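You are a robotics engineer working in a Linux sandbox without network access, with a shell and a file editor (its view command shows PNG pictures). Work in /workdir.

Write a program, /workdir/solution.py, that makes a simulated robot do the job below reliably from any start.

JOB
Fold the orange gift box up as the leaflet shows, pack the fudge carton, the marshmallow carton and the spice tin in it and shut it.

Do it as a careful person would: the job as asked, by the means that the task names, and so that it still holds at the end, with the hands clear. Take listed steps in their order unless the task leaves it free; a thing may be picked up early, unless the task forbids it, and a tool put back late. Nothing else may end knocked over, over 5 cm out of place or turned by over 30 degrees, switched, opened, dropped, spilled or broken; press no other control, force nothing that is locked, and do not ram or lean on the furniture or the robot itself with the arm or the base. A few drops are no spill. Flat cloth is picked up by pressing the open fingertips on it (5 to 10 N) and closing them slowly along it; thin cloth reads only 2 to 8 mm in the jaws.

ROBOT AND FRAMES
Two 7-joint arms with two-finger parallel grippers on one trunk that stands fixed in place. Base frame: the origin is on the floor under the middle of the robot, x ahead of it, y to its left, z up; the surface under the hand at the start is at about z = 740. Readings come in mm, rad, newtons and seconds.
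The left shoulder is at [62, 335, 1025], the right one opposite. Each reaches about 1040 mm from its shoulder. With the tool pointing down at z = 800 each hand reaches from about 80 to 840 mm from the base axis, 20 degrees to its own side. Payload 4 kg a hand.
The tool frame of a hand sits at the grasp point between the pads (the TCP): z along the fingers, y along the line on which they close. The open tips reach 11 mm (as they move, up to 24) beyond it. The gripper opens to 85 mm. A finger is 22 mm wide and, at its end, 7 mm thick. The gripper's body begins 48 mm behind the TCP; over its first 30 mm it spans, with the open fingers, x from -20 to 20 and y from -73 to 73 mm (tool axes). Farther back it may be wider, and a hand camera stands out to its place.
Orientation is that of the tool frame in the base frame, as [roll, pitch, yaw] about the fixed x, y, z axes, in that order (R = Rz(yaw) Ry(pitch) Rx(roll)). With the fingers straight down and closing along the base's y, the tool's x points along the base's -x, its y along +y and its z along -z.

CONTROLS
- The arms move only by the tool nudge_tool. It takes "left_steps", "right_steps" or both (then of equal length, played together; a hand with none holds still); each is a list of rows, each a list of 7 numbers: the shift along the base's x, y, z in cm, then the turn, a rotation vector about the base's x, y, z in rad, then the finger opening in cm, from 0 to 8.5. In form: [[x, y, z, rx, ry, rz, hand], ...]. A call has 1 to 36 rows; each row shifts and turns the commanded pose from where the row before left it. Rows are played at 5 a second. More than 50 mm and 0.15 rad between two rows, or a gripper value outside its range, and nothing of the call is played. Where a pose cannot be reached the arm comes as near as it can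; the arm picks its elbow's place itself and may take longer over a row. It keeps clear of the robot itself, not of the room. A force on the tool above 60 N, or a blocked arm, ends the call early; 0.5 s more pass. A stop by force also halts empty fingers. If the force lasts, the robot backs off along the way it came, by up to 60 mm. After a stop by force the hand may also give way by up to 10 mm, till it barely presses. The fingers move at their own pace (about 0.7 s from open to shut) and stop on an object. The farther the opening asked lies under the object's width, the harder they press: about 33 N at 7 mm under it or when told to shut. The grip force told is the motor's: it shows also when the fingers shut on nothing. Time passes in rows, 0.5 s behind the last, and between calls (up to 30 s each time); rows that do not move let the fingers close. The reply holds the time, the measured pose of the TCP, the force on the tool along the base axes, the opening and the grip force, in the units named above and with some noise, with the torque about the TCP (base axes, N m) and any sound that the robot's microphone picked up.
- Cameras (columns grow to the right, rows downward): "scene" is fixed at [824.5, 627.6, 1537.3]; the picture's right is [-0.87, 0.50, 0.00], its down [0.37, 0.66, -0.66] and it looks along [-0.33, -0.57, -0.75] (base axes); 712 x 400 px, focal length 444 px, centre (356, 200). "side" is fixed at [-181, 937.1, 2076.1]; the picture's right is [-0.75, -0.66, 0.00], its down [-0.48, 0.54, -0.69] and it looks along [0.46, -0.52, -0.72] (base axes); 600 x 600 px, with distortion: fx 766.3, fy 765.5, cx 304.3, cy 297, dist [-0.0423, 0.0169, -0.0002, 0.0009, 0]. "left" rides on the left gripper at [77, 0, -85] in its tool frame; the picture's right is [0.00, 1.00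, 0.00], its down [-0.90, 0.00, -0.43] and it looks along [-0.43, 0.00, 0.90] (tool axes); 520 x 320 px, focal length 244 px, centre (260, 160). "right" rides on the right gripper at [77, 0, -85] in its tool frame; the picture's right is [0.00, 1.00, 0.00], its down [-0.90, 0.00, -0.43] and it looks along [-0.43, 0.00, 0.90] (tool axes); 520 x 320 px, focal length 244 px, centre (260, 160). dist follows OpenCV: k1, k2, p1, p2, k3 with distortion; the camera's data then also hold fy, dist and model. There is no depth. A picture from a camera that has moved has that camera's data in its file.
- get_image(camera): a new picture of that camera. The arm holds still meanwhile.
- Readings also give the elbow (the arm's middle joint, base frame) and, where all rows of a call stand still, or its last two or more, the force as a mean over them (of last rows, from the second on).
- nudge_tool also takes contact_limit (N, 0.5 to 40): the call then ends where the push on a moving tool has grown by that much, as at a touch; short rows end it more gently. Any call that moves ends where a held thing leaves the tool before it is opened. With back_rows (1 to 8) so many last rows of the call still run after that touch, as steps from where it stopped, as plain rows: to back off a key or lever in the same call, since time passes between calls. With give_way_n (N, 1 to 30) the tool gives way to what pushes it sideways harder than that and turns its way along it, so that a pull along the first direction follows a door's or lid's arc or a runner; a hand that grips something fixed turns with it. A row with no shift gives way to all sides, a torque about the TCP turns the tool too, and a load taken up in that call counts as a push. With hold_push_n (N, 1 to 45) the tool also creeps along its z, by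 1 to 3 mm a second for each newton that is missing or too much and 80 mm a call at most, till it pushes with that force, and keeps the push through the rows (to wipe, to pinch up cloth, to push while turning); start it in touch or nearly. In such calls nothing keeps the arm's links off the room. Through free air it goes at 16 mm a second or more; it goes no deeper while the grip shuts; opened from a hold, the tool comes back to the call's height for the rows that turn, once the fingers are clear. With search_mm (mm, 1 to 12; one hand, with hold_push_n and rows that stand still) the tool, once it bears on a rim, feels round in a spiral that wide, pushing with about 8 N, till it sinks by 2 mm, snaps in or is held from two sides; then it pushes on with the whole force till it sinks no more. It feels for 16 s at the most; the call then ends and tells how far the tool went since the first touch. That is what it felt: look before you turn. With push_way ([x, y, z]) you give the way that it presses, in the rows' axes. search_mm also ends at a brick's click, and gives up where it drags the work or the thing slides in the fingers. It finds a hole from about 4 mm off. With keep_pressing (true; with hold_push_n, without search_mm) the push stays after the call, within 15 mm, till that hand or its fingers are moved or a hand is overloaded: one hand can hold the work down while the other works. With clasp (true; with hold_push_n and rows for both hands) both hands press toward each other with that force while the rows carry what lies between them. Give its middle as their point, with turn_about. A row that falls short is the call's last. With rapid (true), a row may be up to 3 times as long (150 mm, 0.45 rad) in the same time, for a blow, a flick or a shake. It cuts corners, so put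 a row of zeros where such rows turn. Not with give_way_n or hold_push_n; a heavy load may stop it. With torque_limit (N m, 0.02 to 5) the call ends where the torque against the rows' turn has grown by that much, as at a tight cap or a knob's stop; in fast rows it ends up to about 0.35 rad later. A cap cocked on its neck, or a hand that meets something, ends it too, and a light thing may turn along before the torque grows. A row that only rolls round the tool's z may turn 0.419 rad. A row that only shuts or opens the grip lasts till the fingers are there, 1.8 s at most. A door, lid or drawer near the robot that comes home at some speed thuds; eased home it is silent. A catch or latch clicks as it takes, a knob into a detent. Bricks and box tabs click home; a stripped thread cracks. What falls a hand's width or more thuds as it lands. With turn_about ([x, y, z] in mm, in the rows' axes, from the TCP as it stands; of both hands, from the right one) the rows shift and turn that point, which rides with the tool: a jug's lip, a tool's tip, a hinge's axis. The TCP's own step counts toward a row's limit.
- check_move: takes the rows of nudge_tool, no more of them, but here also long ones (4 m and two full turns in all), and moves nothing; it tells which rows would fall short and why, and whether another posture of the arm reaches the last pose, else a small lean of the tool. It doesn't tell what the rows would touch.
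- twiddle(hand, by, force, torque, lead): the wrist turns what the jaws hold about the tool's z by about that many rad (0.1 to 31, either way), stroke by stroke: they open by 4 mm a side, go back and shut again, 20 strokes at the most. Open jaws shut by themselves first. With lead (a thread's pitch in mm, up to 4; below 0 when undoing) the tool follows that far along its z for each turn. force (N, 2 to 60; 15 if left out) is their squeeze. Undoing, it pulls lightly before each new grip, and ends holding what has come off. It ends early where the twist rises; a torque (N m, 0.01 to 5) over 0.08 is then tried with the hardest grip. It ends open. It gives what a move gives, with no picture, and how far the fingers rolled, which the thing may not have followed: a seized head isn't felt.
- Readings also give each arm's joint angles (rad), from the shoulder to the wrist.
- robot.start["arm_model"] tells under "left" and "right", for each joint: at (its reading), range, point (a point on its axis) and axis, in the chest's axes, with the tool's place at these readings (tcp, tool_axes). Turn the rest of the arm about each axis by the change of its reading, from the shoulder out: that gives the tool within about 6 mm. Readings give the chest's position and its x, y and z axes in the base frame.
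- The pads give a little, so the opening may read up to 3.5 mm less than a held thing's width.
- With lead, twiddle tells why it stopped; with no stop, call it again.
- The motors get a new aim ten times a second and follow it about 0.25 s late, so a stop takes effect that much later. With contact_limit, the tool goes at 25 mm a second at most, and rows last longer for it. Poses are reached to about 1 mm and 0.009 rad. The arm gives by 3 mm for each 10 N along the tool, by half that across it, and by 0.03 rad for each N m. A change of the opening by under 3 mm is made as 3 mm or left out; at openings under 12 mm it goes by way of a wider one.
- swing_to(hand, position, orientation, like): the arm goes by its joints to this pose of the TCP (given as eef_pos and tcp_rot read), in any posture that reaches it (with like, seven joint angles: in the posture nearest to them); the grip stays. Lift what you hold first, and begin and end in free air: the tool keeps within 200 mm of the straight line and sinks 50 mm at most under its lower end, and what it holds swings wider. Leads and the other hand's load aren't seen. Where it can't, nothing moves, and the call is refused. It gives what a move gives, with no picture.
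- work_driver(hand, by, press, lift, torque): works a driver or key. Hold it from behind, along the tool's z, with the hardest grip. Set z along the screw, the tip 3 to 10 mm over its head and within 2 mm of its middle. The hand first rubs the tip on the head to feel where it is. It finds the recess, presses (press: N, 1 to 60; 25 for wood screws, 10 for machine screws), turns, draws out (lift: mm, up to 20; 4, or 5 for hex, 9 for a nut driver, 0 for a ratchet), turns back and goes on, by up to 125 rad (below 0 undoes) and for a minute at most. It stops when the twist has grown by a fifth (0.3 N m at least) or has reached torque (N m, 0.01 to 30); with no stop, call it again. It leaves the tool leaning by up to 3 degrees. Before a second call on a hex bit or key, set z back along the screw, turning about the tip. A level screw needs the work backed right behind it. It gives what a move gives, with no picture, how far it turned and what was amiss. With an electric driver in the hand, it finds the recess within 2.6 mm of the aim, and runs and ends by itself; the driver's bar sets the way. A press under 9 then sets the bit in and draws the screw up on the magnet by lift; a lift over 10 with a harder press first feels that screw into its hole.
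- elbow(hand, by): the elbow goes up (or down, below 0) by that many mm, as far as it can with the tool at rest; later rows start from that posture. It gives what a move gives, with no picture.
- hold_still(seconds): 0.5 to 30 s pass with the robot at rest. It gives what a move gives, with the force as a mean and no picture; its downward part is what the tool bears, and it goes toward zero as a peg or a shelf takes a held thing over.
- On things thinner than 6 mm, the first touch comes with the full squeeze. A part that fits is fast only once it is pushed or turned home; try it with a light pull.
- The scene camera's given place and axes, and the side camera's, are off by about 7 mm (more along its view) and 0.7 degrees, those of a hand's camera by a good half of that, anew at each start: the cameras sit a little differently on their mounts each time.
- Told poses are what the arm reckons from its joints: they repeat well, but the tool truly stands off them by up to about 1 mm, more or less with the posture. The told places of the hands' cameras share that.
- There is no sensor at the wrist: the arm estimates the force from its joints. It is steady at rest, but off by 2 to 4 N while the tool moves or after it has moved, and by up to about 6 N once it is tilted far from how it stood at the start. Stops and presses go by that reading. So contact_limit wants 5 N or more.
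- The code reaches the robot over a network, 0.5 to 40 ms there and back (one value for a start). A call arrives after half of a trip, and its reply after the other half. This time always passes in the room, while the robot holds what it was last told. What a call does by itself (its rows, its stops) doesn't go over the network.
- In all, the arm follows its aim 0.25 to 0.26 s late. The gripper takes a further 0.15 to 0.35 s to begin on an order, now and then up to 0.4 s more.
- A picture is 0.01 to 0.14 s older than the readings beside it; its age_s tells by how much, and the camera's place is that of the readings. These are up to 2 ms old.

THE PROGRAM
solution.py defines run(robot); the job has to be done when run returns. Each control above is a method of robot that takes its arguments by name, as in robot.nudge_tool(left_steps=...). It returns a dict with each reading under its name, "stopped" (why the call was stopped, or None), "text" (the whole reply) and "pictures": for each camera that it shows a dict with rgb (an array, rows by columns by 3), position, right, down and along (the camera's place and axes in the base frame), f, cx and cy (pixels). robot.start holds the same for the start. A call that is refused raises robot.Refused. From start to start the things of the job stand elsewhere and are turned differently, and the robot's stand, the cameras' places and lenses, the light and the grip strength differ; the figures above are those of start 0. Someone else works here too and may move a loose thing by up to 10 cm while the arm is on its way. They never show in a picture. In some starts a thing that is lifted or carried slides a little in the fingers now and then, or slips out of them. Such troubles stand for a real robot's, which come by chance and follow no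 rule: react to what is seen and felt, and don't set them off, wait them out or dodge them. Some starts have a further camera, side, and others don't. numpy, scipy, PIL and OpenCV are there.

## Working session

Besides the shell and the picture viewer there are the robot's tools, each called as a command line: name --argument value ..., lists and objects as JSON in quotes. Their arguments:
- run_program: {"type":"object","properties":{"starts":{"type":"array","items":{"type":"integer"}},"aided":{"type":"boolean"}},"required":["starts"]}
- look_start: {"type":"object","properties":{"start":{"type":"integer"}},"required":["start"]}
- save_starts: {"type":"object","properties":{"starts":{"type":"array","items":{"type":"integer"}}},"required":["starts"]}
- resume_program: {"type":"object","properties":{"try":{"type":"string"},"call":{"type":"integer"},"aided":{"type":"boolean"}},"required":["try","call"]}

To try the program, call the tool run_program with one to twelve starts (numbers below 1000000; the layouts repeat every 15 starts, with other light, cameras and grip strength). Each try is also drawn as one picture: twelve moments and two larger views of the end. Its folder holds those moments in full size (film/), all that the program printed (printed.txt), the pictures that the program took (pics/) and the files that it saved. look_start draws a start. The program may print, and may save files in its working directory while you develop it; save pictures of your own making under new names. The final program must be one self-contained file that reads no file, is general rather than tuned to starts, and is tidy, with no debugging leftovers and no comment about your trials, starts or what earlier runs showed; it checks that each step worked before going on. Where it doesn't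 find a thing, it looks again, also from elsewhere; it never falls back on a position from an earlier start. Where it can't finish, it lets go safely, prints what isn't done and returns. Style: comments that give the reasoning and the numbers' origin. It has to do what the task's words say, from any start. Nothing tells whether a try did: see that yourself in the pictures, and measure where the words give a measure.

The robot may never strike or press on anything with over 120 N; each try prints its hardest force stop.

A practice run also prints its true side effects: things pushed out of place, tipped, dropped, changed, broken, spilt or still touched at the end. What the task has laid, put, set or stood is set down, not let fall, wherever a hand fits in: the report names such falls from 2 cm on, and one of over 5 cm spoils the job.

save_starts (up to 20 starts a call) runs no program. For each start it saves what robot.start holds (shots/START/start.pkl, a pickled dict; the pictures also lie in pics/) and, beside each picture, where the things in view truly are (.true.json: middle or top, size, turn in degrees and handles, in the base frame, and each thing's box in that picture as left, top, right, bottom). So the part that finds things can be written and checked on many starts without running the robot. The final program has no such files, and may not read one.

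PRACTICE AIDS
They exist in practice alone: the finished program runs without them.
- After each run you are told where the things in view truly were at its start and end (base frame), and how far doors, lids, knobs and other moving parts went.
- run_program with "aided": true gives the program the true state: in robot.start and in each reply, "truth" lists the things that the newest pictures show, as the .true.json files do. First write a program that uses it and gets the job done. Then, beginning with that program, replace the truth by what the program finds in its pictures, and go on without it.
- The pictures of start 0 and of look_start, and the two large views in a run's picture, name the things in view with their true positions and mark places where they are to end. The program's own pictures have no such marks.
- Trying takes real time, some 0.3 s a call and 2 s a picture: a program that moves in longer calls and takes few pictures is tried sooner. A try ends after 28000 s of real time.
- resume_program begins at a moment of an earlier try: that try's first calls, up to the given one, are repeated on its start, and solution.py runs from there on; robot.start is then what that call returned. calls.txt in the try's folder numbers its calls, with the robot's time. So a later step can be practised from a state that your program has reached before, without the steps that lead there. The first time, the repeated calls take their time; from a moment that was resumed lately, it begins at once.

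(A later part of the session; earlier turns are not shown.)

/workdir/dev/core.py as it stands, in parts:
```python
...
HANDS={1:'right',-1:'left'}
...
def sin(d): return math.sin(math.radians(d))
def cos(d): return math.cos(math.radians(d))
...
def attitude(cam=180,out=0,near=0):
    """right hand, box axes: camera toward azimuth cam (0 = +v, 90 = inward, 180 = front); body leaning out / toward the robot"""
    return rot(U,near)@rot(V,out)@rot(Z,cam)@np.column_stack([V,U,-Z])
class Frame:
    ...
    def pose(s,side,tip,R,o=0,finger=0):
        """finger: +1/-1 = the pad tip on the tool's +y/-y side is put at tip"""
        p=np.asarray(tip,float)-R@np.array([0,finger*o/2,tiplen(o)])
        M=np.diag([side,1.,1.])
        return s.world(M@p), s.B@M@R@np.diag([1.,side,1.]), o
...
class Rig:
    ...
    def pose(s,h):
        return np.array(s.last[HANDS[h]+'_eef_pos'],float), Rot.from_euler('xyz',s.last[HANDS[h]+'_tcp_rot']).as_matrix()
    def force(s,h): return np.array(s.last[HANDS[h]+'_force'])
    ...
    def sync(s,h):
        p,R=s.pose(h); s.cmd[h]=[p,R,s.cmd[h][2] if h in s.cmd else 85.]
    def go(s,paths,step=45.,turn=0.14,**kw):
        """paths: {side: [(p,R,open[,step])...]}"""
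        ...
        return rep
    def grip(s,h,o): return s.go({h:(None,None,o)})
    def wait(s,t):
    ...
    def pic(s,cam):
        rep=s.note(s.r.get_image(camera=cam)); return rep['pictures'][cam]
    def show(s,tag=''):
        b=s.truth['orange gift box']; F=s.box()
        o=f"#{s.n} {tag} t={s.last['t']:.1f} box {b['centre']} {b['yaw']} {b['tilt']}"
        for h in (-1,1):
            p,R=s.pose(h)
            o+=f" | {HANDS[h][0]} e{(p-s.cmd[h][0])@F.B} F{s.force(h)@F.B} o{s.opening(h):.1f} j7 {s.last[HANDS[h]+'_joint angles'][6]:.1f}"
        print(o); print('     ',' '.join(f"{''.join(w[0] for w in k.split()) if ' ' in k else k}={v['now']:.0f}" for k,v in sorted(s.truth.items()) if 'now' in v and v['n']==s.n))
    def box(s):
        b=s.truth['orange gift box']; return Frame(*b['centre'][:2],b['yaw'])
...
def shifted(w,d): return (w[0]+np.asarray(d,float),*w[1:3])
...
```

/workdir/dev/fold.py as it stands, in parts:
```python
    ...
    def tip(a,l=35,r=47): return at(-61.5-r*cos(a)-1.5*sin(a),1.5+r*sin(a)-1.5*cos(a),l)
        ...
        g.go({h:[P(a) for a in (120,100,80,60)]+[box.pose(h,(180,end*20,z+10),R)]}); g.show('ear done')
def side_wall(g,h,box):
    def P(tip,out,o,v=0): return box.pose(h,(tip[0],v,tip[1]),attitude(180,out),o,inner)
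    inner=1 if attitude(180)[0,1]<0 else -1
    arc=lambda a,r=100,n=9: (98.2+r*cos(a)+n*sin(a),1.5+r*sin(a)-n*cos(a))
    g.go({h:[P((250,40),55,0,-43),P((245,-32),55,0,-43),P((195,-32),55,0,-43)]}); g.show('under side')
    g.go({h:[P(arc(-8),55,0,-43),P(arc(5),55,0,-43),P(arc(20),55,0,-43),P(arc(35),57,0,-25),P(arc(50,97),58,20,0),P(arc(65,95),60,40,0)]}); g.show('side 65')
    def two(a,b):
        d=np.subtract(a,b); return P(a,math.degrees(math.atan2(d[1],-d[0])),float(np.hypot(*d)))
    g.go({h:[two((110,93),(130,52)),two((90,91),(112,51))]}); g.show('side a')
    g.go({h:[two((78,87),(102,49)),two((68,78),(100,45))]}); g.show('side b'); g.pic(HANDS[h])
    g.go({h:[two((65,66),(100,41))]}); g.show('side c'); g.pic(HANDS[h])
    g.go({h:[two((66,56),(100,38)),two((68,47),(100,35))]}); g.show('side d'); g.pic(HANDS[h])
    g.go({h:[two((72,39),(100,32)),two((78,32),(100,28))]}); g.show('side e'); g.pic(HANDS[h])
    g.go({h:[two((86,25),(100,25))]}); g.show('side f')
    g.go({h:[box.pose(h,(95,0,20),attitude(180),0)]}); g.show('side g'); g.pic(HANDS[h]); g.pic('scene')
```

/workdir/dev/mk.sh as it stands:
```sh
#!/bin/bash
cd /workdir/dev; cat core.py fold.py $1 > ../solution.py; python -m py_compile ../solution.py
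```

View /tmp/a.png

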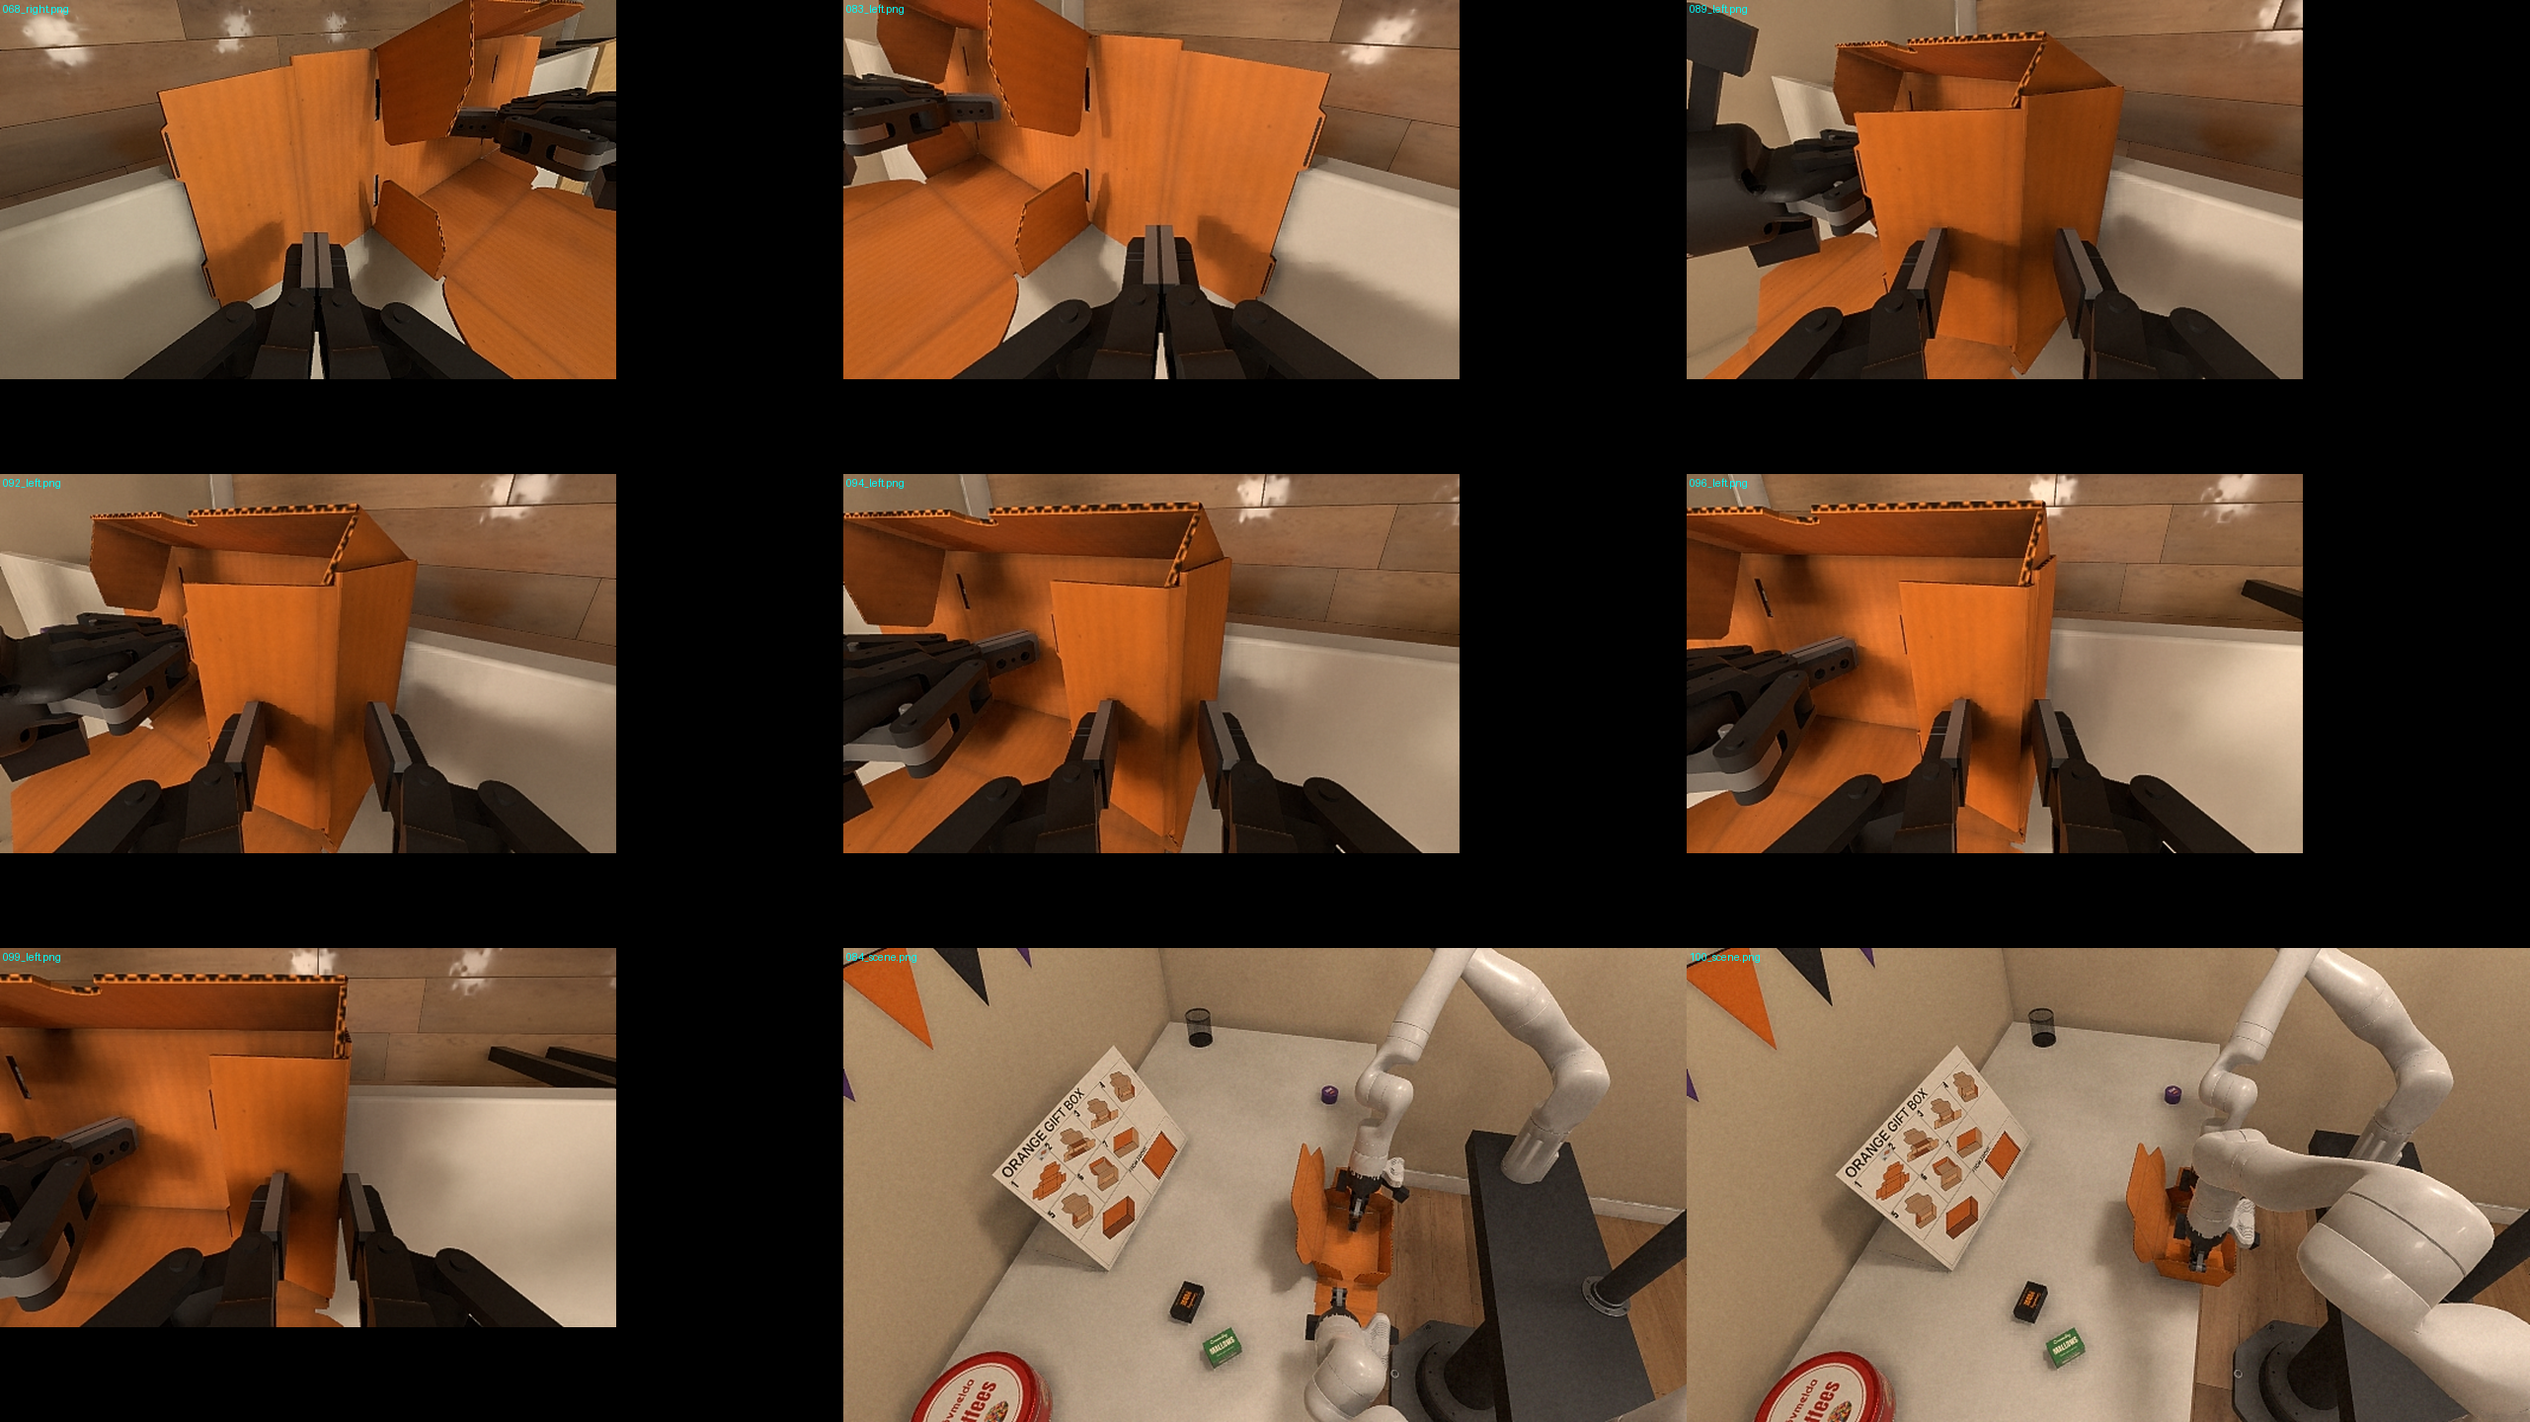

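```bash
cd /workdir
python - <<'E'
s=open('dev/fold.py').read()
a=s.index('def side_wall')
s=s[:a]+'''def press_ears(g,h,box):
    R=attitude(90)
    def P(d,deep=2.5):
        inward=50*cos(d)-42.4*sin(d); z=1.5+50*sin(d)+42.4*cos(d)
        return box.pose(h,(102,0,z-deep),R,max(12,2*(55-inward)))
    g.go({h:[shifted(g.cmd[h],(0,0,25)),shifted(g.cmd[h],(0,0,90))]}); g.free(h); g.show('holder up')
    g.go({h:[box.pose(h,(102,0,85),R,52),P(24,-4)]}); g.show('over ears'); g.pic(HANDS[h])
    g.go({h:[P(d) for d in (22,18,14,10)]}); g.show('ears half')
    g.go({h:[P(d) for d in (7,4,2,0)]}); g.show('ears down'); g.pic(HANDS[h])
def side_wall(g,h,box,first):
    def P(tip,out,o,v=0): return box.pose(h,(tip[0],v,tip[1]),attitude(180,out),o,inner)
    inner=1 if attitude(180)[0,1]<0 else -1
    arc=lambda a,r=100,n=9: (98.2+r*cos(a)+n*sin(a),1.5+r*sin(a)-n*cos(a))
    g.go({h:[P((250,40),55,0,-43),P((245,-27),55,0,-43),P((204,-27),55,0,-43)]}); g.show('under side')
    g.go({h:[P(arc(-8,105),55,0,-43),P(arc(5,104),55,0,-43),P(arc(20,102),55,0,-43),P(arc(35),57,0,-25),P(arc(50,97),58,20,0),P(arc(65,95),60,40,0)]}); g.show('side 65')
    def two(a,b):
        d=np.subtract(a,b); return P(a,math.degrees(math.atan2(d[1],-d[0])),float(np.hypot(*d)))
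    g.go({h:[two((110,93),(130,52)),two((90,91),(112,51))]}); g.show('side a')
    g.go({h:[two((78,87),(102,49)),two((68,78),(100,45))]}); g.show('side b')
    g.go({h:[two((65,66),(100,41)),two((65,60),(100,39))]}); g.show('side c'); g.pic(HANDS[h])
    if first: press_ears(g,-h,box)
    g.go({h:[two((66,54),(100,38)),two((68,47),(100,35))]}); g.show('side d'); g.pic(HANDS[h])
    g.go({h:[two((72,39),(100,32)),two((78,32),(100,28))]}); g.show('side e'); g.pic(HANDS[h])
    if np.linalg.norm(g.force(h))>30: return
    g.go({h:[two((86,25),(100,25))]}); g.show('side f')
    g.go({h:[box.pose(h,(95,0,20),attitude(180),0)]}); g.show('side g'); g.pic(HANDS[h]); g.pic('scene')
'''
open('dev/fold.py','w').write(s)
s=open('dev/core.py').read()
s=s.replace("    def grip(s,h,o)","""    def free(s,h):
        if np.linalg.norm(s.pose(h)[0]-s.cmd[h][0])>2.5: s.sync(h)
    def grip(s,h,o)""")
open('dev/core.py','w').write(s)
E
cat > dev/m2.py <<'E'
def run(robot):
    g=Rig(robot); XE=437.; g.show('resumed'); box=g.box()
    side_wall(g,-1,g.box(),True)
E
dev/mk.sh m2.py
```

```text
(no output)
```

resume_program --try "runs/017_start4" --call 62 --aided true

```text
start 4: the program ran to its end; ended at 167 s after 20 calls; force stops 0; side effects: gift box right front ear is still touched; gift box right back ear is still touched; gift box left side is still touched; gift box left inner is still touched; gift box right dust is still touched; picture: runs/018_start4/film.png
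truly, at the start (base frame, mm): orange gift box middle [591.0, -22.0, 741.0], turned -95.0 degrees; fudge carton middle [772.0, 188.0, 755.0], turned 84.0 degrees; orange gift box inside top [595.0, -22.0, 743.0], turned -95.0 degrees; marshmallow carton middle [680.0, 263.0, 756.0], turned -137.0 degrees; spice tin middle [566.0, -516.0, 756.0], turned 52.0 degrees; orange gift box right inner wall middle [576.0, -213.0, 741.0], turned to 0.0 degrees (shut 90.0, open 0.0); orange gift box right front ear middle [492.0, -136.0, 741.0], turned to -0.0 degrees (shut 90.0, open 0.0); orange gift box right wall top middle [578.0, -181.0, 741.0], turned to 0.0 degrees (shut 90.0, open 0.0); orange gift box right outer wall middle [581.0, -149.0, 741.0], turned to 0.0 degrees (shut 90.0, open 0.0); orange gift box right back ear middle [670.0, -151.0, 741.0], turned to 0.0 degrees (shut 90.0, open 0.0); orange gift box left front ear middle [512.0, 107.0, 741.0], turned to -0.0 degrees (shut 90.0, open 0.0); orange gift box front wall middle [501.0, -14.0, 741.0], turned to 0.0 degrees (shut 90.0, open 0.0); orange gift box left inner wall middle [607.0, 169.0, 741.0], turned to 0.0 degrees (shut 90.0, open 0.0); orange gift box left wall top middle [604.0, 138.0, 741.0], turned to 0.0 degrees (shut 90.0, open 0.0); orange gift box left outer wall middle [602.0, 105.0, 741.0], turned to 0.0 degrees (shut 90.0, open 0.0); orange gift box back wall middle [682.0, -29.0, 741.0], turned to -0.0 degrees (shut 90.0, open 0.0)
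truly, at the end (base frame, mm): orange gift box middle [462.0, -26.0, 741.0], turned -90.0 degrees; fudge carton middle [772.0, 188.0, 755.0], turned 84.0 degrees; orange gift box inside top [466.0, -26.0, 743.0], turned -90.0 degrees; marshmallow carton middle [680.0, 263.0, 756.0], turned -137.0 degrees; spice tin middle [566.0, -516.0, 756.0], turned 52.0 degrees; orange gift box left wall top middle [462.0, 69.0, 801.0], turned to 55.2 degrees (shut 90.0, open 0.0); orange gift box left inner wall middle [462.0, 66.0, 775.0], turned to 123.7 degrees (shut 90.0, open 0.0); orange gift box left outer wall middle [462.0, 72.0, 771.0], turned to 90.5 degrees (shut 90.0, open 0.0); orange gift box left front ear middle [423.0, 69.0, 773.0], turned to 90.0 degrees (shut 90.0, open 0.0); orange gift box right back ear middle [499.0, -127.0, 771.0], turned to 75.7 degrees (shut 90.0, open 0.0); orange gift box right front ear middle [422.0, -127.0, 773.0], turned to 76.4 degrees (shut 90.0, open 0.0); orange gift box right outer wall middle [462.0, -153.0, 742.0], turned to 0.6 degrees (shut 90.0, open 0.0); orange gift box right lid wing middle [528.0, -134.0, 861.0], turned to 8.2 degrees (shut 90.0, open 0.0); orange gift box right wall top middle [462.0, -186.0, 742.0], turned to 0.2 degrees (shut 90.0, open 0.0); orange gift box left lid wing middle [531.0, 83.0, 861.0], turned to 0.0 degrees (shut 90.0, open 0.0); orange gift box right inner wall middle [462.0, -217.0, 743.0], turned to -0.0 degrees (shut 90.0, open 0.0)
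truly, parts that move: orange gift box right inner wall turns from 90 (shut) to 0 (open) degrees: 0 at the start, 0 to 0 on the way, -0 at the end; orange gift box right front ear turns from 90 (shut) to 0 (open) degrees: -0 at the start, -0 to 140.5 on the way, 76.4 at the end; orange gift box right wall top turns from 90 (shut) to 0 (open) degrees: 0 at the start, 0 to 0.3 on the way, 0.2 at the end; orange gift box right outer wall turns from 90 (shut) to 0 (open) degrees: 0 at the start, 0 to 0.7 on the way, 0.6 at the end; orange gift box right back ear turns from 90 (shut) to 0 (open) degrees: 0 at the start, -0.9 to 137.1 on the way, 75.7 at the end; orange gift box left front ear turns from 90 (shut) to 0 (open) degrees: -0 at the start, -0 to 140.6 on the way, 90 at the end; orange gift box front wall turns from 90 (shut) to 0 (open) degrees: 0 at the start, 0 to 74.3 on the way, 70.4 at the end; orange gift box left inner wall turns from 90 (shut) to 0 (open) degrees: 0 at the start, 0 to 123.8 on the way, 123.7 at the end
.1  1.1] o45.5 j7 2.6 | r e[-0.2  0.2  0. ] F[ 1.4 -2.8 21.8] o0.0 j7 2.0
      bw=69 fw=72 lbe=96 lfe=97 liw=7 llw=0 low=92 lwt=8 rbe=76 rfe=78 row=1
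#4 side b t=153.4 box [462.0, -26.0, 741.0] -90.0 0 | l e[0.7 0.7 1.7] F[-2.4  2.   3.4] o46.0 j7 2.3 | r e[-0.2  0.2  0. ] F[ 1.4 -2.8 21.7] o0.0 j7 2.0
      bw=69 fw=71 lbe=109 lfe=110 liw=13 llw=0 low=97 lwt=35 rbe=76 rfe=78 row=1
#5 side c t=155.1 box [462.0, -26.0, 741.0] -90.0 0 | l e[0.9 0.7 2.5] F[-2.1  1.1  6. ] o41.5 j7 2.1 | r e[-0.3  0.2  0. ] F[ 1.4 -2.5 21.7] o0.0 j7 2.0
      bw=68 fw=70 lbe=106 lfe=106 liw=56 llw=0 low=95 lwt=33 rbe=76 rfe=78 row=1
#7 holder up t=156.2 box [462.0, -26.0, 741.0] -90.0 0 | l e[1.  0.8 2.2] F[-2.4  0.6  6.3] o41.5 j7 2.1 | r e[0. 0. 0.] F[-0.4  1.8 -1.4] o0.0 j7 2.0
      bw=68 fw=70 lbe=106 lfe=106 liw=57 llw=0 low=96 lwt=33 lid=0 rbe=76 rfe=78
#8 over ears t=159.3 box [462.0, -26.0, 741.0] -90.0 0 | l e[1.1 0.8 2. ] F[-2.2  0.8  5.6] o41.5 j7 2.1 | r e[0.7 0.5 0.8] F[-0.8  1.9 -0.7] o51.5 j7 0.8
      lbe=106 lfe=106 liw=58 llw=0 low=96 lwt=32 rbe=76 rfe=78 rlw=10 row=1 rwt=0
#10 ears half t=160.6 box [462.0, -26.0, 741.0] -90.0 0 | l e[0.2 0.9 1.7] F[-3.1  0.8  5. ] o41.5 j7 2.1 | r e[0.5 0.3 3.3] F[-1.7 -0.6  5. ] o26.5 j7 0.8
      lbe=113 lfe=104 liw=57 llw=0 low=94 lwt=36 rbe=76 rfe=77 rlw=10 row=1 rwt=0
#11 ears down t=161.9 box [462.0, -26.0, 741.0] -90.0 0 | l e[0.2 0.9 1.2] F[-2.3  0.9  3.7] o41.5 j7 2.1 | r e[0.2 1.7 5. ] F[-0.9  1.6  5.8] o12.0 j7 0.8
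      lbe=90 lfe=92 liw=55 llw=0 low=90 lwt=42 rbe=76 rfe=77 rlw=10 row=1 rwt=0
#13 side d t=163.4 box [462.0, -26.0, 741.0] -90.0 0 | l e[0.7 0.5 2. ] F[-2.7  2.1  4.3] o34.8 j7 2.0 | r e[0.2 1.5 4.6] F[-1.1  1.5  5.5] o12.0 j7 0.8
      lbe=90 lfe=93 liw=70 llw=0 low=90 lwt=50 rbe=76 rfe=77 rlw=9 row=1 rwt=0
#15 side e t=164.8 box [462.0, -26.0, 741.0] -90.0 0 | l e[-1.4  0.8  3.3] F[-4.7 -1.6  7.8] o18.8 j7 1.9 | r e[0.3 1.2 4.2] F[-1.3  1.3  4.7] o12.0 j7 0.8
      lbe=90 lfe=89 liw=108 llw=0 low=89 lwt=52 rbe=76 rfe=77 rlw=9 row=1 rwt=0
#17 side f t=166.2 box [462.0, -26.0, 741.0] -90.0 0 | l e[1.4 1.1 2.8] F[-0.8  0.   7. ] o18.0 j7 1.9 | r e[0.1 1.  3.7] F[-1.2  1.1  4.7] o12.0 j7 0.8
      lbe=90 lfe=90 liw=114 llw=0 low=90 lwt=50 rbe=76 rfe=77 rlw=8 row=1 rwt=0
#18 side g t=167.1 box [462.0, -26.0, 741.0] -90.0 0 | l e[-0.5  1.   7. ] F[-3.8 -0.5 16.2] o9.2 j7 1.9 | r e[0.1 0.9 3.6] F[-1.1  1.   4.6] o12.0 j7 0.8
      lbe=90 lfe=90 liw=124 llw=0 low=90 lwt=55 rbe=76 rfe=76 rlw=8 row=1 rwt=0
```

```bash
cd /workdir; ls; ls dev runs
```

```text
__pycache__
dev
pics
runs
shots
solution.py
start0
dev:
core.py
e1.py
e10.py
e2.py
e3.py
e4.py
e5.py
e6.py
e7.py
e8.py
e9.py
fold.py
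layouts.py
lib.py
m1.py
m2.py
mk.sh
mont.py
rect.py

runs:
002_start4
003_start0
004_start0
005_start0
006_start0
007_start0
008_start0
009_start0
010_start0
011_start0
012_start0
013_start4
014_start4
015_start4
016_start4
017_start4
018_start4
```

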